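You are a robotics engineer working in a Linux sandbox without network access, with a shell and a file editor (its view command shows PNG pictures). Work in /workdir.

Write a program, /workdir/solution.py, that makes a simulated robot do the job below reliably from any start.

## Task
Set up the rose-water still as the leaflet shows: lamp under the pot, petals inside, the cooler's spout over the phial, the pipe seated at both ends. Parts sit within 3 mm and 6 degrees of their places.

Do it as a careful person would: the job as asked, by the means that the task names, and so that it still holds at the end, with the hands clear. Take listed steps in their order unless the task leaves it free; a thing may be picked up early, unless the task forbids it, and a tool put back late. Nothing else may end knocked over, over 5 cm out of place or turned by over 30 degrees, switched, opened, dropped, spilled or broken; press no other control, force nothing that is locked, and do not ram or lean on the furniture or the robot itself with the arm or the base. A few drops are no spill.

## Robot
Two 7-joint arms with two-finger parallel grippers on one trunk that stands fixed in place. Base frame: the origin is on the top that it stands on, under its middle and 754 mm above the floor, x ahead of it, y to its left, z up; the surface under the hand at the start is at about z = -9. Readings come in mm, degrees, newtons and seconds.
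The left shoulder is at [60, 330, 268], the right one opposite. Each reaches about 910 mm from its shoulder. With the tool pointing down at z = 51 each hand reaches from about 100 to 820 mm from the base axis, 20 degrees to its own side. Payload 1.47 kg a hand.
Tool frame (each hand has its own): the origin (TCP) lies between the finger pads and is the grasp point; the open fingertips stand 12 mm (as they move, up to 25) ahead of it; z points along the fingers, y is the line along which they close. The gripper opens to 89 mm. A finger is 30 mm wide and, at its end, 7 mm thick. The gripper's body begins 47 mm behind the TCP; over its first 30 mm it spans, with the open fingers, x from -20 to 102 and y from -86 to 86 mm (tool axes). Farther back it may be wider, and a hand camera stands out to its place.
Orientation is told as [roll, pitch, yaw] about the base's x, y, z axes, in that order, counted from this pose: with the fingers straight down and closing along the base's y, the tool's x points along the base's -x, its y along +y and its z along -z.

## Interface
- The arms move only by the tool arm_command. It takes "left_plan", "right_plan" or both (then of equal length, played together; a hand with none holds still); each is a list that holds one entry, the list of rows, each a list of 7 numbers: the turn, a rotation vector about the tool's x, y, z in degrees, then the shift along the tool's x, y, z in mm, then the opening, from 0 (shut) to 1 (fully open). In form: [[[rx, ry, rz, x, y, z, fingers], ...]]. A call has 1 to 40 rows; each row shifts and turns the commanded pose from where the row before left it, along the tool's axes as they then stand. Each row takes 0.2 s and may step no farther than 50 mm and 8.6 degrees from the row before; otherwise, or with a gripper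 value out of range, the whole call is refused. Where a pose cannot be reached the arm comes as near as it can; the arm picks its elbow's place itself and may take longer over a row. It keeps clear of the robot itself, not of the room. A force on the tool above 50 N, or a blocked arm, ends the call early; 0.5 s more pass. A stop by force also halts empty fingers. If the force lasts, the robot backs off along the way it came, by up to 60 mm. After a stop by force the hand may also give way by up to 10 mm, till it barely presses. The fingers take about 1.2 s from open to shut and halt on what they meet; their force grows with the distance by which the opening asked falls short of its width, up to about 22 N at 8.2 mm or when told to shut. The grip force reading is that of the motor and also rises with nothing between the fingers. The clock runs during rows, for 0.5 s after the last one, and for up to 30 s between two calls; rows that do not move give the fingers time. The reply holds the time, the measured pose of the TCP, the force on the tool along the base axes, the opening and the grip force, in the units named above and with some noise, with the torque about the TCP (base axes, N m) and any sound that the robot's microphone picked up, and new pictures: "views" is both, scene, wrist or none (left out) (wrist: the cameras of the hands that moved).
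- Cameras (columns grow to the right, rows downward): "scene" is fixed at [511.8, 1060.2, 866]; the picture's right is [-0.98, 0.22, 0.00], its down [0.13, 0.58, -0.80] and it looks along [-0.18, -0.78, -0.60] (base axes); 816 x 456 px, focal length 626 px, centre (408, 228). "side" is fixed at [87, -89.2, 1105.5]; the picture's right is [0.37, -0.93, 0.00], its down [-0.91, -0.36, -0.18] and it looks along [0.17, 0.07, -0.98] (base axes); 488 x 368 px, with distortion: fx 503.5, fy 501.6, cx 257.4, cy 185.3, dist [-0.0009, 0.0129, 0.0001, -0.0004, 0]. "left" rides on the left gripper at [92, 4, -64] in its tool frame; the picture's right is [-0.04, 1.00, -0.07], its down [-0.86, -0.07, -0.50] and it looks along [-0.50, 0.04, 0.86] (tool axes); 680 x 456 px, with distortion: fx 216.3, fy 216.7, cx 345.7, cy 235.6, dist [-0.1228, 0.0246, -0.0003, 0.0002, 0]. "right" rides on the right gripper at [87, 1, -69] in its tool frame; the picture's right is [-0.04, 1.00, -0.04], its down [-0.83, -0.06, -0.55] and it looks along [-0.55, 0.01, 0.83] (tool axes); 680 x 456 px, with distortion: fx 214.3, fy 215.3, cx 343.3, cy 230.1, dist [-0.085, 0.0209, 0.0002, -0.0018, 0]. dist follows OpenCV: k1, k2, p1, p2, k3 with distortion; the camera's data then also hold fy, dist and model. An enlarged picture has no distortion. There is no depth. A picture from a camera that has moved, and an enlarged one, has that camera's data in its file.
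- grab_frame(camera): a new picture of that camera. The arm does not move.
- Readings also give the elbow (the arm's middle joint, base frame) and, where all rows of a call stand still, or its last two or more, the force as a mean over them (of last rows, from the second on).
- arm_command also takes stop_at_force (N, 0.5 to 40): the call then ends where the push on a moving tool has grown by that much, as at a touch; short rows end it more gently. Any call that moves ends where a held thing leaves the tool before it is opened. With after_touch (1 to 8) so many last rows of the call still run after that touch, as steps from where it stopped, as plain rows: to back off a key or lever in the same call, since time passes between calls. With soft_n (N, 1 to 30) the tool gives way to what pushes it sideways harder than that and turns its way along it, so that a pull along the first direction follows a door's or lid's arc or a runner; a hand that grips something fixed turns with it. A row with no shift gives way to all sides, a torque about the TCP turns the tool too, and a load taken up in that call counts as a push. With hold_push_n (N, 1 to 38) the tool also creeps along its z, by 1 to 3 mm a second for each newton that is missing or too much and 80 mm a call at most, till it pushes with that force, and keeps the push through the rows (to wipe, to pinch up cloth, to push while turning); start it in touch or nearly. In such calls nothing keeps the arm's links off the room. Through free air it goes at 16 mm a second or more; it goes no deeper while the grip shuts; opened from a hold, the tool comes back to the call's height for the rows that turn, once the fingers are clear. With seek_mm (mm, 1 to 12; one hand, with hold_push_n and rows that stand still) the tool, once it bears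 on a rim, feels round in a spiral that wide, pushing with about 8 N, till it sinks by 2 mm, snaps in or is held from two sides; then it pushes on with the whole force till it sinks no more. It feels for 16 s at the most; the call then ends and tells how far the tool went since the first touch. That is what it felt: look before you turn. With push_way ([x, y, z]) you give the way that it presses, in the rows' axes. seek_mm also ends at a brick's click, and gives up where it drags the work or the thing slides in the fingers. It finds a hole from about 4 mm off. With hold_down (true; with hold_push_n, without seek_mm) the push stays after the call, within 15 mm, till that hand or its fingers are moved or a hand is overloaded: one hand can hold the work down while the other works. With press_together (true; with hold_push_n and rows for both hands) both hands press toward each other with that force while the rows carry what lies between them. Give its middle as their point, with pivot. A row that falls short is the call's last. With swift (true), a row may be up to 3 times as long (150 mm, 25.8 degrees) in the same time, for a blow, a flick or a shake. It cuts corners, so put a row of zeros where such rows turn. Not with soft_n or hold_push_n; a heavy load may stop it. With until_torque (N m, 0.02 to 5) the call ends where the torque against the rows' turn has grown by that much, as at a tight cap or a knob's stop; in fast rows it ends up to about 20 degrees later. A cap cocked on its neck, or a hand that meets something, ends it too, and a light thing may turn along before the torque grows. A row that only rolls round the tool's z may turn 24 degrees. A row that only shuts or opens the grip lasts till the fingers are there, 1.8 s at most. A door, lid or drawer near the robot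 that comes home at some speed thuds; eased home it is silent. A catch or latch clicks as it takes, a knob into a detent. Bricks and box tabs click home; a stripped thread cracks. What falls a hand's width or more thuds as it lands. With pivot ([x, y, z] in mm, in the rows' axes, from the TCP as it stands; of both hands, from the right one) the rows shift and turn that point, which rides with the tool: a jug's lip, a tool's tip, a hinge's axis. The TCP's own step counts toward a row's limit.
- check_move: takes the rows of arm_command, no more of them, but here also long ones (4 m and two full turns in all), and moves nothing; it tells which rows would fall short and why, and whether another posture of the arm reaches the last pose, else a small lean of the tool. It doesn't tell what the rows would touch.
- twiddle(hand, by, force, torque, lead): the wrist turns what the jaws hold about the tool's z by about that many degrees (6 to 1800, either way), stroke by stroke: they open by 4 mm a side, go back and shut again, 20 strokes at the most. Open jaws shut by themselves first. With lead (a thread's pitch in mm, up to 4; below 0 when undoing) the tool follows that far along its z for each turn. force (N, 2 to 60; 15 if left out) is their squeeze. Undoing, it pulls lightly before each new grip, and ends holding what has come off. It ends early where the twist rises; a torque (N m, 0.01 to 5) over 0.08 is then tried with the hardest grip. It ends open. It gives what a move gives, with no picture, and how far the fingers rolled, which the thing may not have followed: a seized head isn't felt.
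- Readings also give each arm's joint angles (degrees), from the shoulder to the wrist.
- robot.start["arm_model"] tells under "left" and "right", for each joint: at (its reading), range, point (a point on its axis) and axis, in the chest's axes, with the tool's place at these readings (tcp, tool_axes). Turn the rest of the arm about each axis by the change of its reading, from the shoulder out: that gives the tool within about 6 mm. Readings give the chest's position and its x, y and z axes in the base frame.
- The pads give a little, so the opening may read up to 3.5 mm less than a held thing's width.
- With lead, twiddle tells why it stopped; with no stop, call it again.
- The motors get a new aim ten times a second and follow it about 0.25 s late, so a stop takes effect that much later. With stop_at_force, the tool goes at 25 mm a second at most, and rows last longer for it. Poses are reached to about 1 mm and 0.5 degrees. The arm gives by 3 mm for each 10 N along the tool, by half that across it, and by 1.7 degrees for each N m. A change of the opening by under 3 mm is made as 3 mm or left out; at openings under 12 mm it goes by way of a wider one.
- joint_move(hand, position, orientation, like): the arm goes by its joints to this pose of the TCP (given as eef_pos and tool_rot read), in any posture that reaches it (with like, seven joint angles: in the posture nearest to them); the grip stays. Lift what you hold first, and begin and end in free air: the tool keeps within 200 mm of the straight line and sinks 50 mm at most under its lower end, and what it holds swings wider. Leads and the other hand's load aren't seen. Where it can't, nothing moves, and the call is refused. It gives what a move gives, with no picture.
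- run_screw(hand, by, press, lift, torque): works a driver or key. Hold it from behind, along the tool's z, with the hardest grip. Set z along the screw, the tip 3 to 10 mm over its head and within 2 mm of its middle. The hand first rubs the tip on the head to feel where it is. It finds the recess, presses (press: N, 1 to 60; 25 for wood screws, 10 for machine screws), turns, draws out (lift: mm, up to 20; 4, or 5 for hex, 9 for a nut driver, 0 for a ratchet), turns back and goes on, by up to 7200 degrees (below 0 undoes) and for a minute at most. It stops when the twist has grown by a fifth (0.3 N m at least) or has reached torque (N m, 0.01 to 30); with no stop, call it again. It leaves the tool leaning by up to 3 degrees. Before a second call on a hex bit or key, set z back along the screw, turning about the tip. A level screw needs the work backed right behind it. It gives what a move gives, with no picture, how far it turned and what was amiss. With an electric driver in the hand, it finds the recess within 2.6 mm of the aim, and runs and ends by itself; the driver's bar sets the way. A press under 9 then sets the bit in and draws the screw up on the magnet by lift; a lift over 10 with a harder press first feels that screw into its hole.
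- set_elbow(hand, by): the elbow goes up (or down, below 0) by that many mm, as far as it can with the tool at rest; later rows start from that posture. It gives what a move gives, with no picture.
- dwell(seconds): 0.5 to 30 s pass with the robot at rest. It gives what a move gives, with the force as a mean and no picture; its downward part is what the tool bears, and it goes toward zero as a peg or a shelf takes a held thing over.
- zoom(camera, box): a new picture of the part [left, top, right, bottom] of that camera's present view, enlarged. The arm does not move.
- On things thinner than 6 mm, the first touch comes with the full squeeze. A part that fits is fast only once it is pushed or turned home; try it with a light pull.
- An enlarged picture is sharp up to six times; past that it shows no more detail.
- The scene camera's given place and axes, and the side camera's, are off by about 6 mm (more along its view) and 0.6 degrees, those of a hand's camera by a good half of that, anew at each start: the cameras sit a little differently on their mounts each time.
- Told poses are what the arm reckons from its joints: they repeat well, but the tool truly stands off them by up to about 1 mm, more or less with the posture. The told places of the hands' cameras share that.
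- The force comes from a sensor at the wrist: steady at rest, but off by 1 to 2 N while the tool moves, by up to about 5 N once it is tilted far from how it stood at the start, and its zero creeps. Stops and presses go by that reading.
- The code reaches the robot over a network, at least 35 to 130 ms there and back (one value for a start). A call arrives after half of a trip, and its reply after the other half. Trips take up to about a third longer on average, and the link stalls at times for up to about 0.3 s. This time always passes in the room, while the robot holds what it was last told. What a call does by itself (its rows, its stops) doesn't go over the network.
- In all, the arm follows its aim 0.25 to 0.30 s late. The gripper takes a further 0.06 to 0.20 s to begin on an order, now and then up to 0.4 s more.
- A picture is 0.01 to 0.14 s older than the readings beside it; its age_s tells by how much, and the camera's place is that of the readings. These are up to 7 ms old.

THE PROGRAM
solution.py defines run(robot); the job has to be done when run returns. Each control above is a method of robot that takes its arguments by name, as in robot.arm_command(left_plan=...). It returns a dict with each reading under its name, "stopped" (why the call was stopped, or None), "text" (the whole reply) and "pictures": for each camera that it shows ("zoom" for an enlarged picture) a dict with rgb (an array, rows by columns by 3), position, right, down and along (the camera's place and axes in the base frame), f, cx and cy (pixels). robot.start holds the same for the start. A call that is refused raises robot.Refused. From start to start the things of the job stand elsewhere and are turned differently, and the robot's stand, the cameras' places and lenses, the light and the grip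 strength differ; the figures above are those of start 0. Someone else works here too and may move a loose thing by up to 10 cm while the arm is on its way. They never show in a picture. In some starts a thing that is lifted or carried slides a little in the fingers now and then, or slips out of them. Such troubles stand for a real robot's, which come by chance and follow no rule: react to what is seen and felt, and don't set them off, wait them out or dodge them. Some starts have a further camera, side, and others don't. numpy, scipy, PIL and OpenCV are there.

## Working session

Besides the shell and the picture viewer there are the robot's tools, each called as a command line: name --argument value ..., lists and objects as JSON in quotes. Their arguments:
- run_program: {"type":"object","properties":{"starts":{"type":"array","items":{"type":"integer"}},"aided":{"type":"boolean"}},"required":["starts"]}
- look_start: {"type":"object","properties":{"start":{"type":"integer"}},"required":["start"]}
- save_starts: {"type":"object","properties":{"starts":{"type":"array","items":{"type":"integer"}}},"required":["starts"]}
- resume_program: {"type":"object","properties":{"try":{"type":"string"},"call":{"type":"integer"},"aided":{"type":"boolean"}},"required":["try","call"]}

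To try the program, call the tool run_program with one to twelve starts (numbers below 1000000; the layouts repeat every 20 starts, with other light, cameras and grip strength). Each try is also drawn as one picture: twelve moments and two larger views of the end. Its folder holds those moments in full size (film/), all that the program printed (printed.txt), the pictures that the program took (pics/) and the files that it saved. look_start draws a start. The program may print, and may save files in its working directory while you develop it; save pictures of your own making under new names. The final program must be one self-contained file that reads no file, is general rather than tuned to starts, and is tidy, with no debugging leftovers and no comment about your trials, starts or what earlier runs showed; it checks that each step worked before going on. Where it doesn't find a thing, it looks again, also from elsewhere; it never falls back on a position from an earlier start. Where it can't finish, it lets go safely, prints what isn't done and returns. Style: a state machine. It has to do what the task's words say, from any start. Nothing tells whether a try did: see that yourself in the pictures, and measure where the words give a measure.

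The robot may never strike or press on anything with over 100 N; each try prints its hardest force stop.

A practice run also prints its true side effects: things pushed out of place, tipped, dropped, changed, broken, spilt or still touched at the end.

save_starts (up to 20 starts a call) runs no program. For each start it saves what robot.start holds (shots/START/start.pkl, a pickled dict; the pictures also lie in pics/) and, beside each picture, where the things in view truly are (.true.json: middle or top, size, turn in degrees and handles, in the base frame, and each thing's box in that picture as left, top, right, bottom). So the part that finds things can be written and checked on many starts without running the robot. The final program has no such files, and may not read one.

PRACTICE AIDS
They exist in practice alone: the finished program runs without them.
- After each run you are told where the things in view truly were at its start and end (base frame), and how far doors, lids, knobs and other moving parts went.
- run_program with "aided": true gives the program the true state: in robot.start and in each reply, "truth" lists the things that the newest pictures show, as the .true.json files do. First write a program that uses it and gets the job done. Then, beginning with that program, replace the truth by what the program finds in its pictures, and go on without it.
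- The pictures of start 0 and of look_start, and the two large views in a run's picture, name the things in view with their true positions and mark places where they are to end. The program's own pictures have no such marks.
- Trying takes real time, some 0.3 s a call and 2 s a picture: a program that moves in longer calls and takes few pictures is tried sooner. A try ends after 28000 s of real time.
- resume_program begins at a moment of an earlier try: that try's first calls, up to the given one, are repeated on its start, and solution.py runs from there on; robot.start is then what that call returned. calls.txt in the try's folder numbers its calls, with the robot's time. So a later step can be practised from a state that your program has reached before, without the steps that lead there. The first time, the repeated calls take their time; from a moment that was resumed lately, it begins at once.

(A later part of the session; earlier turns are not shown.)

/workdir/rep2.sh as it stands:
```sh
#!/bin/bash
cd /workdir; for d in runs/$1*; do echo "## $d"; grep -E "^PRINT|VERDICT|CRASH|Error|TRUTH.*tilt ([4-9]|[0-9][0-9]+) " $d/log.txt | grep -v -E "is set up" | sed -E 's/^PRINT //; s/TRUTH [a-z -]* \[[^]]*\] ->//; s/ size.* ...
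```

run_program --starts '[90,91,92,93,94,95,96,97]' --aided true

```text
start 90: the program ran to its end; ended at 1320 s after 953 calls; force stops 0; side effects: none; picture: runs/023_start90/film.png
truly, at the start (base frame, mm): still stand middle [362.0, 17.0, 44.0], turned 106.0 degrees; spirit lamp middle [259.0, 412.0, 26.0], turned 52.0 degrees; blue phial middle [202.0, -344.0, 37.0], turned 176.0 degrees; copper still pot middle [407.0, 404.0, 56.0], turned -80.0 degrees; petal basket middle [242.0, 301.0, 38.0], turned 76.0 degrees; onion dome middle [359.0, 282.0, 39.0], turned 106.0 degrees; coil cooler middle [284.0, -204.0, 62.0], turned -87.0 degrees; swan-neck pipe middle [382.0, -277.0, 40.0], turned -92.0 degrees; still leaflet middle [584.0, -30.0, 124.0], turned -96.0 degrees; pipe board middle [297.0, -274.0, 16.0], turned -92.0 degrees; pot board middle [342.0, 337.0, 3.0], turned -97.0 degrees; small yellow t-shirt middle [600.0, 374.0, 31.0], its own corners (two of the hem, then the upper outer ends) [[679.0, 374.0, 1.0], [606.0, 370.0, 1.0], [556.0, 476.0, 0.0], [650.0, 294.0, 0.0]], the middle of its top edge [517.0, 402.0, 4.0], 20% lying open
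truly, at the end (base frame, mm): still stand middle [362.0, 17.0, 44.0], turned 106.0 degrees; spirit lamp middle [384.0, -59.0, 34.0], turned -50.0 degrees; blue phial middle [332.0, 118.0, 47.0], turned -90.0 degrees; copper still pot middle [384.0, -60.0, 105.0], turned -176.0 degrees; petal basket middle [384.0, -60.0, 141.0], turned -50.0 degrees; onion dome middle [384.0, -60.0, 174.0], turned 57.0 degrees; coil cooler middle [345.0, 79.0, 137.0], turned 104.0 degrees; swan-neck pipe middle [246.0, -227.0, 11.0], turned 118.0 degrees

start 91: the program ran to its end; ended at 965 s after 692 calls; force stops 0; side effects: none; picture: runs/023_start91/film.png
truly, at the start (base frame, mm): still stand middle [336.0, 88.0, 45.0], turned -156.0 degrees; spirit lamp middle [217.0, 466.0, 26.0], turned 38.0 degrees; blue phial middle [275.0, -370.0, 31.0], turned 82.0 degrees; copper still pot middle [402.0, 463.0, 58.0], turned 127.0 degrees; petal basket middle [234.0, 323.0, 39.0], turned 1.0 degrees; onion dome middle [392.0, 296.0, 40.0], turned -92.0 degrees; coil cooler middle [347.0, -171.0, 64.0], turned -46.0 degrees; swan-neck pipe middle [451.0, -192.0, 41.0], turned -83.0 degrees; pipe board middle [365.0, -203.0, 17.0], turned -83.0 degrees; still leaflet middle [628.0, 136.0, 124.0], turned -86.0 degrees; pot board middle [338.0, 387.0, 3.0], turned -94.0 degrees; small yellow t-shirt middle [603.0, 453.0, 31.0], its own corners (two of the hem, then the upper outer ends) [[683.0, 459.0, 1.0], [610.0, 450.0, 1.0], [552.0, 551.0, 0.0], [660.0, 377.0, 0.0]], the middle of its top edge [519.0, 475.0, 4.0], 20% lying open
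truly, at the end (base frame, mm): still stand middle [336.0, 88.0, 45.0], turned -156.0 degrees; spirit lamp middle [411.0, 121.0, 35.0], turned -84.0 degrees; blue phial middle [237.0, 43.0, 48.0], turned 127.0 degrees; copper still pot middle [411.0, 122.0, 108.0], turned 97.0 degrees; petal basket middle [409.0, 121.0, 146.0], turned 1.0 degrees; onion dome middle [410.0, 122.0, 179.0], turned -139.0 degrees; coil cooler middle [276.0, 60.0, 141.0], turned -155.0 degrees; swan-neck pipe middle [351.0, 95.0, 219.0], turned -155.0 degrees

start 92: the program ran to its end; ended at 1022 s after 672 calls; force stops 0; side effects: none; picture: runs/023_start92/film.png
truly, at the start (base frame, mm): still stand middle [255.0, -40.0, 43.0], turned -92.0 degrees; spirit lamp middle [175.0, 280.0, 25.0], turned 151.0 degrees; blue phial middle [249.0, -403.0, 37.0], turned -56.0 degrees; copper still pot middle [368.0, 361.0, 55.0], turned 127.0 degrees; petal basket middle [262.0, 261.0, 38.0], turned -108.0 degrees; onion dome middle [326.0, 255.0, 39.0], turned 85.0 degrees; coil cooler middle [317.0, -244.0, 61.0], turned 173.0 degrees; swan-neck pipe middle [417.0, -282.0, 40.0], turned -81.0 degrees; still leaflet middle [591.0, 55.0, 125.0], turned -82.0 degrees; pipe board middle [334.0, -295.0, 16.0], turned -81.0 degrees; pot board middle [307.0, 299.0, 3.0], turned -83.0 degrees
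truly, at the end (base frame, mm): still stand middle [255.0, -40.0, 43.0], turned -92.0 degrees; spirit lamp middle [258.0, 38.0, 34.0], turned -149.0 degrees; blue phial middle [252.0, -143.0, 46.0], turned 12.0 degrees; copper still pot middle [257.0, 39.0, 103.0], turned 70.0 degrees; petal basket middle [159.0, 296.0, 21.0], turned -142.0 degrees; onion dome middle [326.0, 256.0, 39.0], turned 85.0 degrees; coil cooler middle [317.0, -244.0, 61.0], turned 173.0 degrees; swan-neck pipe middle [417.0, -282.0, 40.0], turned -81.0 degrees

start 93: the program ran to its end; ended at 798 s after 621 calls; force stops 0; side effects: none; picture: runs/023_start93/film.png
truly, at the start (base frame, mm): still stand middle [243.0, -17.0, 41.0], turned -118.0 degrees; spirit lamp middle [186.0, 346.0, 21.0], turned -32.0 degrees; blue phial middle [286.0, -433.0, 34.0], turned -60.0 degrees; copper still pot middle [325.0, 325.0, 53.0], turned -51.0 degrees; petal basket middle [212.0, 161.0, 30.0], turned -144.0 degrees; onion dome middle [300.0, 224.0, 35.0], turned -7.0 degrees; coil cooler middle [330.0, -249.0, 59.0], turned 37.0 degrees; swan-neck pipe middle [431.0, -307.0, 37.0], turned -79.0 degrees; still leaflet middle [591.0, 14.0, 127.0], turned -81.0 degrees; pipe board middle [347.0, -324.0, 12.0], turned -79.0 degrees; pot board middle [305.0, 290.0, -1.0], turned -88.0 degrees
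truly, at the end (base frame, mm): still stand middle [243.0, -17.0, 41.0], turned -118.0 degrees; spirit lamp middle [282.0, 55.0, 31.0], turned -17.0 degrees; blue phial middle [419.0, -49.0, 14.0], turned -52.0 degrees; copper still pot middle [325.0, 325.0, 53.0], turned -51.0 degrees; petal basket middle [212.0, 161.0, 30.0], turned -144.0 degrees; onion dome middle [300.0, 224.0, 35.0], turned -7.0 degrees; coil cooler middle [343.0, -228.0, 59.0], turned 38.0 degrees; swan-neck pipe middle [446.0, -283.0, 37.0], turned -78.0 degrees

start 94: the program ran to its end; ended at 957 s after 718 calls; force stops 0; side effects: none; picture: runs/023_start94/film.png
truly, at the start (base frame, mm): still stand middle [251.0, 82.0, 43.0], turned 81.0 degrees; spirit lamp middle [207.0, 477.0, 26.0], turned 50.0 degrees; blue phial middle [256.0, -277.0, 37.0], turned 49.0 degrees; copper still pot middle [329.0, 455.0, 56.0], turned 103.0 degrees; petal basket middle [181.0, 312.0, 38.0], turned 26.0 degrees; onion dome middle [282.0, 343.0, 39.0], turned 47.0 degrees; coil cooler middle [372.0, -128.0, 61.0], turned -13.0 degrees; swan-neck pipe middle [441.0, -210.0, 40.0], turned -80.0 degrees; still leaflet middle [587.0, 127.0, 130.0], turned -82.0 degrees; pot board middle [280.0, 383.0, 3.0], turned -84.0 degrees; pipe board middle [358.0, -225.0, 16.0], turned -80.0 degrees; small yellow t-shirt middle [534.0, 482.0, 31.0], its own corners (two of the hem, then the upper outer ends) [[612.0, 495.0, 0.0], [541.0, 479.0, 0.0], [474.0, 574.0, 0.0], [597.0, 411.0, 0.0]], the middle of its top edge [448.0, 495.0, 4.0], 20% lying open
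truly, at the end (base frame, mm): still stand middle [251.0, 82.0, 43.0], turned 81.0 degrees; spirit lamp middle [238.0, 4.0, 34.0], turned -63.0 degrees; blue phial middle [268.0, 185.0, 46.0], turned 118.0 degrees; copper still pot middle [238.0, 4.0, 104.0], turned 86.0 degrees; petal basket middle [147.0, 388.0, 33.0], turned -116.0 degrees; onion dome middle [285.0, 347.0, 39.0], turned 40.0 degrees; coil cooler middle [372.0, -128.0, 61.0], turned -13.0 degrees; swan-neck pipe middle [441.0, -210.0, 40.0], turned -80.0 degrees

start 95: the program ran to its end; ended at 1281 s after 904 calls; force stops 0; side effects: none; picture: runs/023_start95/film.png
truly, at the start (base frame, mm): still stand middle [277.0, 94.0, 40.0], turned -14.0 degrees; spirit lamp middle [201.0, 363.0, 22.0], turned -128.0 degrees; blue phial middle [187.0, -422.0, 26.0], turned -176.0 degrees; copper still pot middle [388.0, 444.0, 53.0], turned -61.0 degrees; petal basket middle [244.0, 268.0, 35.0], turned 88.0 degrees; onion dome middle [297.0, 332.0, 36.0], turned 144.0 degrees; coil cooler middle [302.0, -186.0, 59.0], turned 84.0 degrees; swan-neck pipe middle [414.0, -261.0, 37.0], turned -85.0 degrees; still leaflet middle [570.0, 34.0, 126.0], turned -88.0 degrees; pipe board middle [329.0, -268.0, 13.0], turned -85.0 degrees; small yellow t-shirt middle [557.0, 404.0, 27.0], its own corners (two of the hem, then the upper outer ends) [[636.0, 412.0, -3.0], [564.0, 401.0, -3.0], [504.0, 501.0, -4.0], [615.0, 329.0, -4.0]], the middle of its top edge [473.0, 423.0, 0.0], 20% lying open; pot board middle [301.0, 339.0, -1.0], turned -87.0 degrees
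truly, at the end (base frame, mm): still stand middle [277.0, 94.0, 40.0], turned -14.0 degrees; spirit lamp middle [199.0, 114.0, 31.0], turned 155.0 degrees; blue phial middle [380.0, 69.0, 43.0], turned 127.0 degrees; copper still pot middle [199.0, 114.0, 102.0], turned -178.0 degrees; petal basket middle [200.0, 113.0, 139.0], turned 17.0 degrees; onion dome middle [200.0, 113.0, 173.0], turned 30.0 degrees; coil cooler middle [341.0, 78.0, 135.0], turned -15.0 degrees; swan-neck pipe middle [262.0, 98.0, 212.0], turned -14.0 degrees

start 96: the program ran to its end; ended at 1475 s after 803 calls; force stops 0; side effects: still dome on the floor; picture: runs/023_start96/film.png
truly, at the start (base frame, mm): still stand middle [297.0, 35.0, 42.0], turned 4.0 degrees; spirit lamp middle [141.0, 425.0, 20.0], turned 158.0 degrees; blue phial middle [302.0, -337.0, 35.0], turned -31.0 degrees; copper still pot middle [320.0, 441.0, 54.0], turned 76.0 degrees; petal basket middle [273.0, 322.0, 36.0], turned -34.0 degrees; onion dome middle [344.0, 216.0, 37.0], turned -146.0 degrees; coil cooler middle [357.0, -172.0, 61.0], turned 45.0 degrees; swan-neck pipe middle [457.0, -272.0, 38.0], turned -80.0 degrees; still leaflet middle [596.0, 53.0, 119.0], turned -86.0 degrees; pipe board middle [371.0, -287.0, 14.0], turned -80.0 degrees; pot board middle [304.0, 327.0, 0.0], turned -85.0 degrees
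truly, at the end (base frame, mm): still stand middle [297.0, 35.0, 42.0], turned 4.0 degrees; spirit lamp middle [215.0, 29.0, 32.0], turned 11.0 degrees; blue phial middle [404.0, 43.0, 45.0], turned 54.0 degrees; copper still pot middle [215.0, 29.0, 105.0], turned 30.0 degrees; petal basket middle [214.0, 30.0, 142.0], turned -170.0 degrees; onion dome middle [-691.0, 119.0, -716.0], turned 155.0 degrees; coil cooler middle [357.0, -173.0, 61.0], turned 45.0 degrees; swan-neck pipe middle [457.0, -272.0, 38.0], turned -80.0 degrees

start 97: the program ran to its end; ended at 1403 s after 803 calls; force stops 0; side effects: still dome on the floor; picture: runs/023_start97/film.png
truly, at the start (base frame, mm): still stand middle [257.0, -91.0, 42.0], turned 163.0 degrees; spirit lamp middle [301.0, 290.0, 22.0], turned -82.0 degrees; blue phial middle [231.0, -434.0, 35.0], turned 68.0 degrees; copper still pot middle [392.0, 346.0, 54.0], turned -78.0 degrees; petal basket middle [237.0, 192.0, 35.0], turned 8.0 degrees; onion dome middle [335.0, 207.0, 36.0], turned -179.0 degrees; coil cooler middle [333.0, -317.0, 61.0], turned -153.0 degrees; swan-neck pipe middle [427.0, -335.0, 38.0], turned -78.0 degrees; still leaflet middle [595.0, 16.0, 124.0], turned -86.0 degrees; pipe board middle [341.0, -354.0, 13.0], turned -78.0 degrees; pot board middle [330.0, 249.0, -1.0], turned -92.0 degrees
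truly, at the end (base frame, mm): still stand middle [257.0, -91.0, 42.0], turned 163.0 degrees; spirit lamp middle [337.0, -115.0, 32.0], turned -164.0 degrees; blue phial middle [151.0, -59.0, 45.0], turned -155.0 degrees; copper still pot middle [337.0, -115.0, 106.0], turned -125.0 degrees; petal basket middle [337.0, -115.0, 144.0], turned 63.0 degrees; onion dome middle [120.0, -263.0, -726.0], turned -159.0 degrees; coil cooler middle [333.0, -317.0, 61.0], turned -153.0 degrees; swan-neck pipe middle [427.0, -335.0, 38.0], turned -78.0 degrees
```

```bash
cd /workdir && ./rep2.sh 023 34 | grep -v -E "DROPPED|it is no longer where"
```

```text
## runs/023_start90
   [385, -277, 40] yaw -91 tilt 8
   [173, -166, 21] yaw -81 tilt 90
   [145, -95, 4] yaw 137 tilt 91
   [197, -79, 4] yaw 151 tilt 91
   [197, -48, 4] yaw 154 tilt 91
   [198, -19, 4] yaw 156 tilt 91
   [198, -110, 4] yaw 148 tilt 91
   [213, -81, 4] yaw 148 tilt 91
   [207, -85, 4] yaw 143 tilt 91
   [226, -244, 11] yaw 115 tilt 91
pipe: it has moved
   [222, -245, 11] yaw 112 tilt 91
   [246, -227, 11] yaw 118 tilt 91
Not done, not in place: pipe.
VERDICT lamp:0.5/0 phial:1/0 pot:0.8/1 basket:0.6/1 dome:0.9/1 cooler:1/2 pipe:327.5/91 BAD t=1319.5
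## runs/023_start91
   [395, -8, 4] yaw -158 tilt 91
   [390, -1, 4] yaw -153 tilt 91
   [285, -161, 12] yaw -45 tilt 91
VERDICT lamp:0.9/0 phial:0.8/0 pot:0.7/1 basket:2.3/1 dome:1.1/1 cooler:0.8/1 pipe:0.4/1 OK t=964.5
## runs/023_start92
   [360, 56, 43] yaw -20 tilt 113
pot: cannot see how it sits in the hand
pot: no longer where last seen: pot
pot: the move was stopped in row 5 (right hand): the held thing left the tool; the commanded pose is now the m
pot: it has left the hand
   [159, 296, 21] yaw -142 tilt 127
      8 basket: no hand can take it where it is
Not done, not in place: basket, dome, cooler, pipe.
VERDICT lamp:0.9/0 phial:0.9/0 pot:1/1 basket:299.8/127 dome:263.2/0 cooler:171.4/95 pipe:348.3/11 BAD t=1021.
## runs/023_start93
   [201, -226, 14] yaw 107 tilt 90
      6 phial: it does not sink into its seat
      3 phial: the move was stopped in row 3 (right hand): the arm was blocked (forearm on something outside); the com
   [419, -49, 14] yaw -52 tilt 90
Not done, not in place: phial, pot, basket, dome, cooler, pipe.
VERDICT lamp:0.6/0 phial:236.9/90 pot:278.3/0 basket:168/15 dome:219.3/0 cooler:215.8/156 pipe:384.6/40 BAD t=
## runs/023_start94
   [405, 257, 52] yaw 65 tilt 12
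   [147, 388, 33] yaw -116 tilt 76
      8 basket: no hand can take it where it is
Not done, not in place: basket, dome, cooler, pipe.
VERDICT lamp:0.8/0 phial:0.7/0 pot:0.8/1 basket:409/76 dome:371/0 cooler:303.9/94 pipe:377.5/161 BAD t=956.9
## runs/023_start95
   [434, -137, 14] yaw -117 tilt 90
   [354, -91, 14] yaw 129 tilt 90
phial: the move was stopped in row 22 (left hand): the held thing left the tool; the commanded pose is now the
   [265, -34, 14] yaw -157 tilt 90
   [356, -93, 14] yaw -51 tilt 90
basket: no longer where last seen: basket
   [297, 182, 19] yaw -135 tilt 110
pipe: the move was stopped in row 11 (right hand): the held thing left the tool; the commanded pose is now the
   [375, -138, 41] yaw -60 tilt 9
VERDICT lamp:1/0 phial:1.3/0 pot:0.8/0 basket:1.7/0 dome:2.4/0 cooler:1.1/1 pipe:1.5/0 OK t=1281.3
## runs/023_start96
   [405, -84, 15] yaw -110 tilt 90
   [306, -92, 15] yaw -46 tilt 90
   [135, 123, 22] yaw -58 tilt 76
      9 dome: cannot find: dome
Not done, not in place: dome, cooler, pipe.
VERDICT lamp:0.2/0 phial:1.1/0 pot:0.7/1 basket:1.6/1 dome:1274.2/0 cooler:226.5/41 pipe:395.5/84 BAD t=1474.9
## runs/023_start97
   [216, -288, 22] yaw -166 tilt 90
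basket: it has moved
   [120, -263, -726] yaw -159 tilt 120
      9 dome: cannot find: dome
Not done, not in place: dome, cooler, pipe.
VERDICT lamp:0.3/0 phial:0.8/0 pot:0.6/0 basket:0.2/0 dome:941.1/120 cooler:293.5/44 pipe:336.9/119 BAD t=1402
```

```bash
cd /workdir && ls && wc -l src/*.py && cat build.sh && cat src/h_job.py
```

```text
base.py
build.sh
dev.py
dims.json
dims.py
drop.py
fitdims.py
fitdims2.py
jm.py
kin.py
lib.py
mos.py
pics
rect.py
rep.sh
rep2.sh
runs
sf.py
shots
solution.py
src
start0
sub.py
tl.py
w
  120 src/a_geom.py
  146 src/b_shape.py
  163 src/c_parts.py
   40 src/c_robot.py
  142 src/d_view.py
  178 src/e_find.py
  156 src/f_arm.py
  202 src/g_plan.py
  583 src/h_job.py
 1730 total
#!/bin/bash
cd /workdir; if [ "$1" = final ]; then cat src/*.py > solution.py; else cat src/*.py dev.py $1 > solution.py; fi; python3 -c "import solution" && wc -l solution.py


# ---------------------------------------------------------------- the job

NOMINAL_SCALE = 0.95
GLIMPSED, LIKELY, RECOGNISED, CERTAIN = 0.3, 0.45, 0.6, 0.75     # how much of an outline has to match
LEAFLET_ORDER = ("lamp", "phial", "pot", "basket", "dome", "cooler", "pipe")
SEARCH_ORDER = ("stand", "pot", "cooler", "dome", "phial", "basket", "lamp", "pipe")
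SWEEPS = ((310, (210, 250)), (400, (300, 330)), (250, (260, 300)))    # distance ahead, half of what is framed
SLIDES = [(0, (1, 0.4, 1, 0.6, 1, 1.5), 4), (0, (4, 0.4, 4, 0.6, 7, 1.5), 14),      # in the hand: sag, spread, reach
          *((sag, (5, 3, 4, 4, 8, 3), 16) for sag in (8, 16, 24))]
PECKS = ((0, 0), (-1.3, 0), (1.3, 0), (-0.7, 1.2), (-0.7, -1.2), (-2.4, 0), (2.4, 0))     # toward and across the camera
SEATED_MM = 2.5
MOST_VISITS = 10                                  # to any one state for any one part


class State(Enum):
    PREPARE = auto()
    SURVEY = auto()
    CHOOSE = auto()
    LOCATE = auto()
    APPROACH = auto()
    GRASP = auto()
    CARRY = auto()
    SEAT = auto()
    SET_ASIDE = auto()
    PUT_DOWN = auto()
    CHECK = auto()
    INSPECT = auto()
    RECOVER = auto()
    FINISH = auto()
    DONE = auto()


class Job:
    """The state machine: each state is a method that returns the next state or raises a Setback."""

    def __init__(self, robot):
        self.arms = [Arm(robot, "left"), Arm(robot, "right")]
        self.mishaps = (Setback, robot.Refused)
        self.kinds = {kind.name: kind.scaled(NOMINAL_SCALE) for kind in still_kinds()}
        self.things = {}          # where each thing was last seen, unless it is lost or in the hand
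        self.ruled_out = {name: [] for name in self.kinds}
        self.sweeps = cycle(SWEEPS)
        self.random = np.random.default_rng(0)
        self.table = 0.0
        self.placed = set()
        self.visits = Counter()
        self.parked = set()
        self.name, self.arm = "stand", self.arms[0]       # the part in turn and the arm at work
        self.grasp, self.width = None, 0.0                # the tool's pose on that part, and its width there
        self.load = None                                  # the part as it sits in the hand
        self.resting_places = []                          # where it could be set down
        self.direct = True                                # whether it goes straight to its seat

    def run(self):
        state = State.PREPARE
        while state is not State.DONE:
            self.visits[self.name, state] += 1
            if self.visits[self.name, state] > MOST_VISITS:
                state = State.FINISH
            try:
                state = getattr(self, "do_" + state.name.lower())()
            except self.mishaps as problem:
                print(f"{self.name}: {problem}")
                state = State.RECOVER

    # ---- what is known

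    @property
    def kind(self):
        return self.kinds[self.name]

    @property
    def setbacks(self):
        return self.visits[self.name, State.RECOVER]

    @property
    def missing(self):
        return [name for name in SEARCH_ORDER if name not in self.things and name not in self.placed]

    @property
    def waiting(self):
        return [name for name in LEAFLET_ORDER if name not in self.placed]

    @property
    def built(self):
        return ["stand"] + [name for name in LEAFLET_ORDER if name in self.placed]

    @property
    def holding(self):
        return self.load is not None and self.arm.width > 4

    @property
    def edge_on(self):
        """Whether the load is flat and shows the hand's own camera only its edge."""
        return self.kind.flat and abs(self.load.pose.R[1, 1]) > 0.7

    @property
    def other_arm(self):
        return self.arms[self.arm is self.arms[0]]

    def whim(self):
        """A chance cost that grows with the setbacks, so that a choice that fails is not made for ever."""
        return self.random.uniform(0, 2 * min(self.setbacks, 4))

    def others(self, name=None):
        return [thing for other, thing in self.things.items() if other != name]

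    def room(self, without=None):
        return Room(self.things.values(), without, self.arms, self.table)

    def seat_of(self, name):
        """Where a part belongs, going by the things that it rests on."""
        kind = self.kinds[name]
        carriers = [self.things[carrier] for carrier in kind.rests_on]
        if len(carriers) == 1:
            return carriers[0].pose @ Pose(t=kind.seat - carriers[0].kind.seat)
        high, low = (c.pose((kind.seat - c.kind.seat) * Z + kind.entry * Z) for c in carriers)
        along = unit(low - high)
        across = unit(np.cross(Z, along))
        return Pose(np.c_[along, across, np.cross(along, across)], (high + low) / 2 - kind.entry * Z)

    def seated(self, name, slack=0.0):
        thing = self.things[name]
        if not all(carrier in self.things for carrier in thing.kind.rests_on):
            return False
        off = self.seat_of(name).inv @ thing.pose
        middle = thing.kind.shape.skin[:, 2].max() / 2 * Z
        angle = off.tilt if thing.kind.round else norm(turn_vector(off.R))
        return norm(off(middle) - middle) < SEATED_MM + slack and angle < thing.kind.askew + 3 * slack

    # ---- moving

    def overhead(self, arm, tool):
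        """The pose at travelling height above a tool pose, moved in or out if it has to be."""
        top = tool.shifted(max(self.room().travel_height - tool.t[2], 0) * Z)
        out = (top.t - arm.shoulder) * (1, 1, 0)
        tops = [top.shifted(unit(out) * np.sign(400 - norm(out)) * shift) for shift in range(0, 121, 20)]
        return next((pose for pose in tops if arm.posture(pose)[1] < 4), top)

    def rise(self, arm):
        tool, top = arm.tool, self.overhead(arm, arm.tool)
        if top.t[2] > tool.t[2] + 3:
            arm.move([tool.shifted(min(70, top.t[2] - tool.t[2]) * way_out(tool)), top])

    def park(self, arm):
        if arm not in self.parked:
            self.rise(arm)
            away = rz(72 * arm.side)
            if arm.swing(Pose(away @ rz(180) @ FINGERS_DOWN, arm.shoulder + 400 * away @ X + 130 * Z)):
                self.parked.add(arm)

    def travel(self, arm, tool):
        """Brings an empty hand over everything to a pose, with the other arm out of the way."""
        self.arm = arm
        self.park(self.other_arm)
        self.parked.discard(arm)
        self.rise(arm)
        top = self.overhead(arm, tool)
        if not arm.swing(top):
            return False
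        if norm(top.t - tool.t) > 1:
            descent = [tool.shifted(min(50, top.t[2] - tool.t[2]) * Z), tool]
            if not arm.can_follow(descent):
                return False
            arm.move(descent)
        return True

    def carry_over(self, tool, ceiling=np.inf):
        """Carries the load to just above a tool pose, if it can end under the ceiling."""
        routes = self.room().routes(self.arm, self.load, tool)
        route = next((route for route in routes if route[-1].t[2] < ceiling and self.arm.can_follow(route)), None)
        if route:
            self.arm.move(route, step=30)
        return bool(route)

    def let_go(self):
        self.arm.set_opening(self.arm.width + 2 * RELEASE_GAP + 1)
        self.things[self.name], self.load = Thing(self.kind, self.arm.tool @ self.load.pose), None
        self.arm.move([self.arm.tool.shifted(20 * way_out(self.arm.tool))], step=8)
        self.arm.move([self.arm.tool.shifted(45 * way_out(self.arm.tool))])

    # ---- looking

    def views_of(self, points, margin=0.0):
        """Two views of some points from well apart; after setbacks, from elsewhere than before."""
        room, middle = self.room(), (points.min(0) + points.max(0)) / 2
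        frame = points + margin * unit(points - middle)
        options, views = [], []
        for arm, offset in product(self.arms, np.vstack([r * spokes(12) for r in (80, 140, 200)])):
            tool = arm.viewpoint(middle, offset, room.travel_height)
            cost = room.view_cost(arm, tool)
            if cost < np.inf:
                options.append((cost + ((norm(offset) - 140) / 50) ** 2 + self.whim(), arm, tool))

        def rating(option):
            cost, arm, tool = option
            sight = tool(arm.mount.t) - middle
            breadth = np.ptp(points @ unit(np.cross(sight, Z))) / norm(np.ptp(points[:, :2], axis=0))
            parallax = angle_between(sight, views[0].camera.t - middle) if views else 50
            return cost - 4 * breadth + (max(0, 50 - parallax) / 10) ** 2 + (arm is not self.arm) * (1 + 4 * len(views))

        while len(views) < 2:
            require(options, "no hand gets a view of it")
            options.sort(key=rating)
            _, arm, tool = options.pop(0)
            if self.travel(arm, tool):
                views.append(arm.look(frame))
        return views

    def find(self, name, views, area, enough, level=-np.inf, ruled_out=()):
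        """Searches among the area's points for a part upright, leaning, then lying, till it is found well enough."""
        def ground(step):
            spots = grid(area.min(0), area.max(0), step) + (self.table + 0.6 * BOARD_THICKNESS) * Z
            spots = spots[Delaunay(area[:, :2]).find_simplex(spots[:, :2]) >= 0]
            for thing in self.others():
                for _, corner in thing.kind.shape.boxes:
                    spots[(np.abs(thing.pose.inv(spots)) < corner).all(1), 2] = self.table + corner[2]
            return np.maximum(spots, (-np.inf, -np.inf, level))

        kind, best = self.kinds[name], (None, 0.0)
        for stances in ([np.eye(3)], ry([14]) if kind.round else [], kind.lying):
            if len(stances) and best[1] < enough:
                found = search(kind, stances, views, self.others(name), ground, ruled_out)
                best = max(best, found, key=lambda pair: pair[1])
        return best

    def pin_down(self, thing):
        """Looks from close by at where a part is thought to be; keeps its exact pose or forgets it."""
        name = thing.kind.name
        self.things[name] = thing
        views, others = self.views_of(thing.points, margin=30), self.others(name)
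        best = refine(thing, views, others, (3, 3, 3, 4, 4, 4), 10)
        for level in [-np.inf] + [z for z in [thing.points[:, 2].min()] if z > self.table + 25]:
            if best[1] < 0.8:
                found = self.find(name, views, thing.middle + 55 * spokes(8), CERTAIN, level)
                best = max(best, found, key=lambda pair: pair[1])
        thing, score = best
        if thing.kind.spout and score >= LIKELY:
            thing, shown = with_spout(thing, views, others)
            thing, score = refine(thing, views, others, (1, 1, 1, 1, 1, 2), 4) if shown >= LIKELY else (thing, 0)
        self.things[name] = thing
        if score < RECOGNISED:
            del self.things[name]
        return views

    def set_stand(self, pose):
        """Notes where the stand is, or that it is lost, along with the parts that are seated on it."""
        for name in self.built:
            self.things.pop(name, None)
            if pose:
                self.things[name] = Thing(self.kinds[name], pose @ Pose(t=self.kinds[name].seat))

    def measure_stand(self, seen):
        """Finds the stand's exact pose, and with it the table's height and the size of the whole kit."""
        self.set_stand(Pose(rz(heading(seen.pose.R[:, 0])), seen.pose.t))
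        stand, growth = self.things["stand"], 0.025 * (not self.placed)
        x, quality = match(stand, self.views_of(stand.points), self.others("stand"), (3, 3, 5, 0.1, 0.1, 1.5, growth), 12)
        if quality >= RECOGNISED:
            self.kinds = {name: kind.scaled(1 + x[6]) for name, kind in self.kinds.items()}
            self.table = nudged(stand, x).t[2]
        self.set_stand(nudged(stand, x) if quality >= RECOGNISED else None)

    def update(self, name, views, spread, reach):
        """Fits a known thing to new views; tells whether it is still there."""
        if name == "stand":
            spread = np.multiply(spread, (1, 1, 1, 0.1, 0.1, 0.5))
        thing, quality = refine(self.things[name], views, self.others(name), spread, reach, self.load)
        if quality >= LIKELY:
            self.things[name] = thing
        return quality >= LIKELY

    def look_around(self):
        """A wide view, in which the loose things in plain sight have to be where they were."""
        view = self.arm.look()
        for name in self.waiting:
            thing, others = self.things[name], self.others(name)
            if norm(thing.middle - view.camera.t) < 450 and in_plain_view(thing, [view], others) > 0.8:
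                if refine(thing, [view], others, (3, 3, 3, 4, 4, 4), 8)[1] < GLIMPSED:
                    del self.things[name]
        require(not self.missing, f"no longer where last seen: {', '.join(self.missing)}")
        return view

    def post_lookout(self, goal):
        """Brings the other hand to where it sees the seat broadside and leaves the way to the goal open."""
        lookout, room, seat, options = self.other_arm, self.room(), self.seat_of(self.name), []
        for way, distance in product(spokes(24), (330, 400)):
            tool = lookout.viewpoint(seat(20 * Z), way * distance, room.travel_height + 20, head_on=True)
            crowding = np.exp((300 - norm(np.linspace(self.arm.shoulder, seat.t, 9) - tool.t).min()) / 60)
            options.append((room.view_cost(lookout, tool) + 7 * (way @ seat.R[:, 0]) ** 2 + crowding + self.whim(), tool))
        self.parked.discard(lookout)
        options.sort(key=lambda option: option[0])
        require(any(lookout.swing(tool) and self.arm.can_follow([goal]) for cost, tool in options if cost < np.inf),
                "the other hand gets no view")

    def lookout_view(self):
        """The other hand's view of the load in the holding hand's frame, lined up on the parts below."""
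        carriers = [self.things[name] for name in self.kind.rests_on]
        view = self.other_arm.look(np.vstack([self.arm.tool(self.load.points)] + [c.points for c in carriers]))
        shifts, qualities = zip(*(match(c, [view], self.others(c.kind.name), (3, 3, 3), 10) for c in carriers))
        require(min(qualities) >= LIKELY, "the other hand does not make out the seat")
        return view.relative_to(self.arm.tool.shifted(np.mean(shifts, axis=0)[:3]))
< truncated lines 342-346 >
...d that is seen edge-on takes the other hand's view too, which is to be had only over the seat.
        """
        require(self.holding, "it has left the hand")
        if self.edge_on and not over_seat:
            return True
        view = self.arm.look(self.arm.tool(self.load.points))
        views = [view.relative_to(view.tool)] + ([self.lookout_view()] if self.edge_on else [])
        others = [Thing(thing.kind, view.tool.inv @ thing.pose) for thing in self.others()]
        best, best_quality = None, LIKELY
        for slide, spread, reach in SLIDES:
            slid = Thing(self.kind, self.load.pose.shifted(-slide * Z @ view.tool.R))
            if not slide or best_quality < 0.7:
                load, quality = refine(slid, views, others, spread, reach)
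                if quality > best_quality + 0.03:
                    best, best_quality = load, quality
        self.load = best or self.load
        return best is not None

    def look_at_seat(self, radius=115):
        points = np.vstack([self.things[name].points for name in self.kind.rests_on])
        return self.arm.look(points[norm(points - self.seat_of(self.name).t) < radius])

    def free_spots(self, view):
        """Bare, even places for the part in turn, the handiest first."""
        thing = self.things[self.name]
        spots = grid((200, -480), (WORK_DEPTH - 40, 480), 15) + (self.table + BOARD_THICKNESS / 2) * Z
        space = cKDTree(self.room(self.name).things[:, :2]).query(spots[:, :2])[0] - thing.radius
        disc = spots[:, None] + np.vstack([r * spokes(24) for r in np.linspace(8, 40, 4)])
        unevenness = sum(np.ptp(c[view.lookup(disc)], axis=1) for c in view.colours[:2])
        cost = (0.5 * norm(spots - thing.middle) + 0.6 * norm(spots - self.seat_of(self.name).t)
                - 2 * np.minimum(space, 70) - 0.5 * spots[:, 0] + 500 * unevenness)
        usable = (space > 20) & (unevenness < 0.25) & view.shows(disc.reshape(-1, 3)).reshape(len(spots), -1).all(1)
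        chosen = []
        for spot in spots[usable][np.argsort(cost[usable])]:
            if len(chosen) < 4 and all(norm(spot - other) > 70 for other in chosen):
                chosen.append(spot)
        return chosen

    def plans(self):
        """Goals, arms, grasps and widths: first those that serve the seat, then those that lead somewhere handier."""
        thing, room, seat = self.things[self.name], self.room(self.name), self.seat_of(self.name)
        handy = (place for place in self.resting_places if room.picks(self.arms, Thing(self.kind, place), seat))
        for goal in chain([seat], handy, self.resting_places):
            for arms in (self.arms, self.arms[:1], self.arms[1:]):
                picks = sorted(room.picks(arms, thing, goal), key=lambda pick: pick[0] + self.whim())
                if not picks and arms is self.arms:
                    break
                yield from ((goal, *pick[1:]) for pick in picks[:5])

    # ---- states

    def do_prepare(self):
        """Calibrates each hand's camera on its own fingers."""
        for arm in self.arms + self.arms:
            self.park(arm)
        for arm in self.arms:
            views = []
            for y, opening in ((60, 30), (200, 60), (340, FULL_OPENING)):
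                spot = np.array([380 - 15 * self.setbacks, y * arm.side, 0])
                self.travel(arm, arm.viewpoint(spot, 0 * X, 360))
                arm.set_opening(opening)
                views.append(arm.look(arm.tool(pads_shape(arm.width).edges[:, :3])))
            mount, quality = fit_mount(arm.told_mount, views)
            require(quality >= RECOGNISED, f"the {arm.name} camera does not make out its fingers")
            arm.mount = mount
        return State.SURVEY

    def do_survey(self):
        """Sweeps the table with the hand cameras for the missing things, from elsewhere each time."""
        (x, half), views = next(self.sweeps), []
        for arm, y in product(sorted(self.arms, key=lambda arm: arm is not self.arm), (130, 380)):
            middle = np.array([x, y * arm.side, self.table + 30])
            if self.travel(arm, arm.viewpoint(middle, 40 * X, max(360, self.room().travel_height))):
                views.append(arm.look(middle + grid(np.negative(half), half, 100)))
        area = np.vstack([table_top(views, self.table) + 30 * way for way in spokes(4)] + [grid(*WORK_AREA * (1, 0.6), 99)])
        for name in self.missing:
            thing, score = self.find(name, views, area, CERTAIN if self.setbacks else LIKELY, ruled_out=self.ruled_out[name])
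            if score >= GLIMPSED and name == "stand":
                self.measure_stand(thing)
            elif score >= RECOGNISED:
                self.things[name] = thing
            elif score >= GLIMPSED:
                self.pin_down(thing)
            require("stand" in self.things, "cannot find the stand")
            self.ruled_out[name] = self.ruled_out[name][-2:] + [thing.middle] if thing and name in self.missing else []
        if self.name in self.missing:
            self.pin_down(Thing(self.kind, self.seat_of(self.name)))
        require(not self.missing, f"cannot find: {', '.join(self.missing)}")
        return State.CHOOSE

    def do_choose(self):
        self.name = self.waiting[0] if self.waiting else "stand"
        if self.missing:
            return State.SURVEY
        return State.LOCATE if self.waiting else State.INSPECT

    def do_locate(self):
        """Measures the part in turn, which may be in its seat already."""
        views = self.pin_down(self.things[self.name])
        require(self.name in self.things, "it is no longer where it was")
        if self.seated(self.name, slack=6):
            for name in self.kind.rests_on:
                require(self.update(name, views, (2, 2, 2, 1, 1, 1), 8), f"the {name} is not where it was")
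        if self.seated(self.name):
            self.placed.add(self.name)
            return State.CHOOSE
        require(self.kind.covered_by not in self.placed, f"it is out of place under the {self.kind.covered_by}")
        self.resting_places = resting_places(self.things[self.name], self.free_spots(self.look_around()), self.arms)
        return State.APPROACH

    def do_approach(self):
        """Hovers over the grasp of the first plan that the arm can carry out."""
        thing = self.things[self.name]
        for goal, arm, self.grasp, self.width in self.plans():
            tool = thing.pose @ self.grasp
            lift = thing.points[:, 2].max() + 35 - lowest(gripper_boxes(self.width), tool)
            if self.travel(arm, tool.shifted(lift * way_out(tool))) and arm.can_follow([tool]):
                self.direct = goal not in self.resting_places
                self.resting_places = [goal] * (not self.direct) + self.resting_places + [thing.pose]
                return State.GRASP
        raise Setback("no hand can take it where it is")

    def do_grasp(self):
        """Closes in on the part with a fresh look before each stage, takes it and lifts it."""
        arm = self.arm
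        arm.set_opening(self.width + 2 * GRASP_GAP)
        self.look_around()
        for step in (5, 2):
            thing = self.things[self.name]
            there = self.update(self.name, [arm.look(thing.points)], (2, 2, 1, 1, 1, 1.5), 8)
            tool = self.things[self.name].pose @ self.grasp
            require(there and norm(tool.t - thing.pose(self.grasp.t)) < 5, "it has moved")
            lined_up = tool.shifted((arm.tool.t - tool.t) @ way_out(tool) * way_out(tool))
            if arm.follow([lined_up, tool], step=step, stop_at_force=6):
                require(norm(arm.tool.t - tool.t) < 5, "the fingers have met something on their way")
                arm.move([arm.tool.shifted(way_out(tool))])
        arm.set_opening(0)
        require(abs(arm.width - self.width) < 5, "the fingers missed it")
        if self.name == "pipe":
            self.things.setdefault("holder", Thing(self.kinds["holder"], self.things["pipe"].pose))
        self.load = Thing(self.kind, arm.tool.inv @ self.things.pop(self.name).pose)
        arm.move([arm.tool.shifted(25 * Z)], step=6)
        if not self.look_at_load() or norm(self.load.pose(self.grasp.t)) > 8:
            return State.PUT_DOWN
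        return State.CARRY if self.direct else State.SET_ASIDE

    def do_carry(self):
        """Brings the part over its seat, and measures the seat from beside it and from there."""
        arm, room, views = self.arm, self.room(), []
        self.park(self.other_arm)
        for cost, tool in room.placings(arm, self.load, self.width, self.seat_of(self.name))[:8]:
            if any(arm.can_follow(route + [tool]) for route in room.routes(arm, self.load, tool)):
                break
        else:
            return State.SET_ASIDE
        for beside in vantages(tool, self.kind):
            if room.crowding(arm, beside) < cost + 4 and self.carry_over(beside, ceiling=tool.t[2] + 150):
                views.append(self.look_at_seat())
        require(self.carry_over(tool), "the hand does not get over the seat")
        views.append(self.look_at_seat())
        for name in self.kind.rests_on:
            self.direct = self.update(name, views, (1.5, 1.5, 1.5, 1, 1, 1), 6)
            require(self.direct, f"the {name} is not where it was")
        if self.edge_on:
            self.post_lookout(tool)
        return State.SEAT

    def do_seat(self):
        """Lowers the part in stages and lets go; where it lands on the seat's rim, it tries a little to one side."""
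        arm, seat = self.arm, self.seat_of(self.name)
        up, hover = seat.R[:, 2], self.kind.entry + 11

        def above(height, aside=(0, 0)):
            tool = tool_for(self.load.pose, seat, arm.tool.R if self.kind.round else None)
            return tool.shifted(height * up + rz(facing(tool))[:, :2] @ aside)

        def height():
            return (arm.tool(self.load.pose.t) - seat.t) @ up

        def look():
            require(self.look_at_load(over_seat=True), "cannot see how it sits in the hand")
            require(norm(turn_vector(arm.tool.R.T @ above(0).R)) < 12, "it has turned in the hand")

        look()
        arm.move([above(max(height(), hover)), above(hover)], step=5, stop_at_force=5)
        for aside in PECKS:
            look()
            if not self.edge_on:
                view = self.look_at_seat(90 if self.kind.flat else 60)
                for name in self.kind.rests_on:
                    self.update(name, [view], (0.6, 0.6, 0.2, 0, 0, 0), 3)
                seat = self.seat_of(self.name)
            for gap in (7, 3):
                arm.move([above(self.kind.entry + gap, aside)], step=2, stop_at_force=4)
            arm.follow([above(-7, aside)], step=1.5, stop_at_force=self.kind.push)
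            require(self.holding, "it has left the hand")
            if height() < 2.2:
                require(height() > -5, "it has missed its seat")
                self.let_go()
                return State.CHECK
            arm.move([arm.tool.shifted(max(hover - height(), 0) * up)], step=4)
        raise Setback("it does not sink into its seat")

    def do_set_aside(self):
        """Carries the part over the first resting place that the hand gets to."""
        for place in self.resting_places:
            for _, tool in self.room().placings(self.arm, self.load, self.width, place)[:6]:
                if self.carry_over(tool) and self.arm.can_follow([tool]):
                    return State.PUT_DOWN
        raise Setback("the hand does not get to a free place")

    def do_put_down(self):
        """Lowers the part straight down till it bears on something, and lets go."""
        arm = self.arm
        on_table = arm.tool.shifted((self.table - arm.tool(self.load.points)[:, 2].min()) * Z)
        require(arm.follow([on_table.shifted(20 * Z)], step=5, stop_at_force=5)
                or arm.follow([on_table.shifted(-8 * Z)], step=1.5, stop_at_force=5), "it finds no ground")
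        self.let_go()
        return State.INSPECT

    def do_check(self):
        """A look from where the hand has drawn back to; in doubt, or if its turn matters, it is located afresh."""
        thing = self.things[self.name]
        view = self.arm.look(np.vstack([thing.points, thing.middle + 60 * spokes(8)]))
        require(self.update(self.name, [view], (1.5, 1.5, 1.5, 2, 2, 2), 6) and self.seated(self.name),
                "it does not seem to sit in its place")
        if thing.kind.spout:
            return State.LOCATE
        self.placed.add(self.name)
        return State.CHOOSE

    def do_inspect(self):
        """Looks over what is built so far, and takes off the list what is not in its place."""
        if "stand" in self.missing:
            return State.CHOOSE
        views = self.views_of(np.vstack([self.things[name].points for name in self.built]))
        in_sight = [name for name in self.built[1:] if in_plain_view(self.things[name], views, self.others(name)) > 0.5]
        found = [name for name in ["stand"] + in_sight if self.update(name, views, (2, 2, 2, 2, 2, 2), 8)]
        if "stand" not in found:
            self.set_stand(None)
            raise Setback("the stand is not where it was")
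        for name in reversed(in_sight):
            if not (self.seated(name, slack=0.5) if name in found else self.kinds[name].covered_by in self.placed):
                self.placed.remove(name)
        return State.CHOOSE if self.waiting else State.FINISH

    def do_recover(self):
        """Lifts a part that is still held and tries again; otherwise frees the hand and looks at what happened."""
        arm = self.arm
        if self.holding:
            arm.move([arm.tool.shifted(np.clip(self.room().travel_height - arm.tool.t[2], 0, 25) * Z)], step=6)
            return State.CARRY if self.look_at_load() and self.direct else State.SET_ASIDE
        if self.load:
            fallen, seat = Thing(self.kind, arm.tool @ self.load.pose), self.seat_of(self.name)
            below = fallen.pose.shifted((self.table + BOARD_THICKNESS - fallen.points[:, 2].min()) * Z)
            self.things[self.name] = Thing(self.kind, seat if norm((below.t - seat.t)[:2]) < 30 else below)
            self.load = None
        arm.set_opening(max(arm.opening, arm.width + 2 * RELEASE_GAP))
        self.rise(arm)
        return State.PREPARE if any(arm.mount is arm.told_mount for arm in self.arms) else State.INSPECT

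    def do_finish(self):
        """Puts down what is still held, clears the hands and tells what is left undone."""
        for step in (self.do_set_aside, self.do_put_down):
            with suppress(*self.mishaps):
                if self.holding:
                    step()
        for arm in self.arms:
            with suppress(*self.mishaps):
                self.park(arm)
        print(f"Not done, not in place: {', '.join(self.waiting)}." if self.waiting else "The still is set up.")
        return State.DONE


def run(robot):
    Job(robot).run()
```

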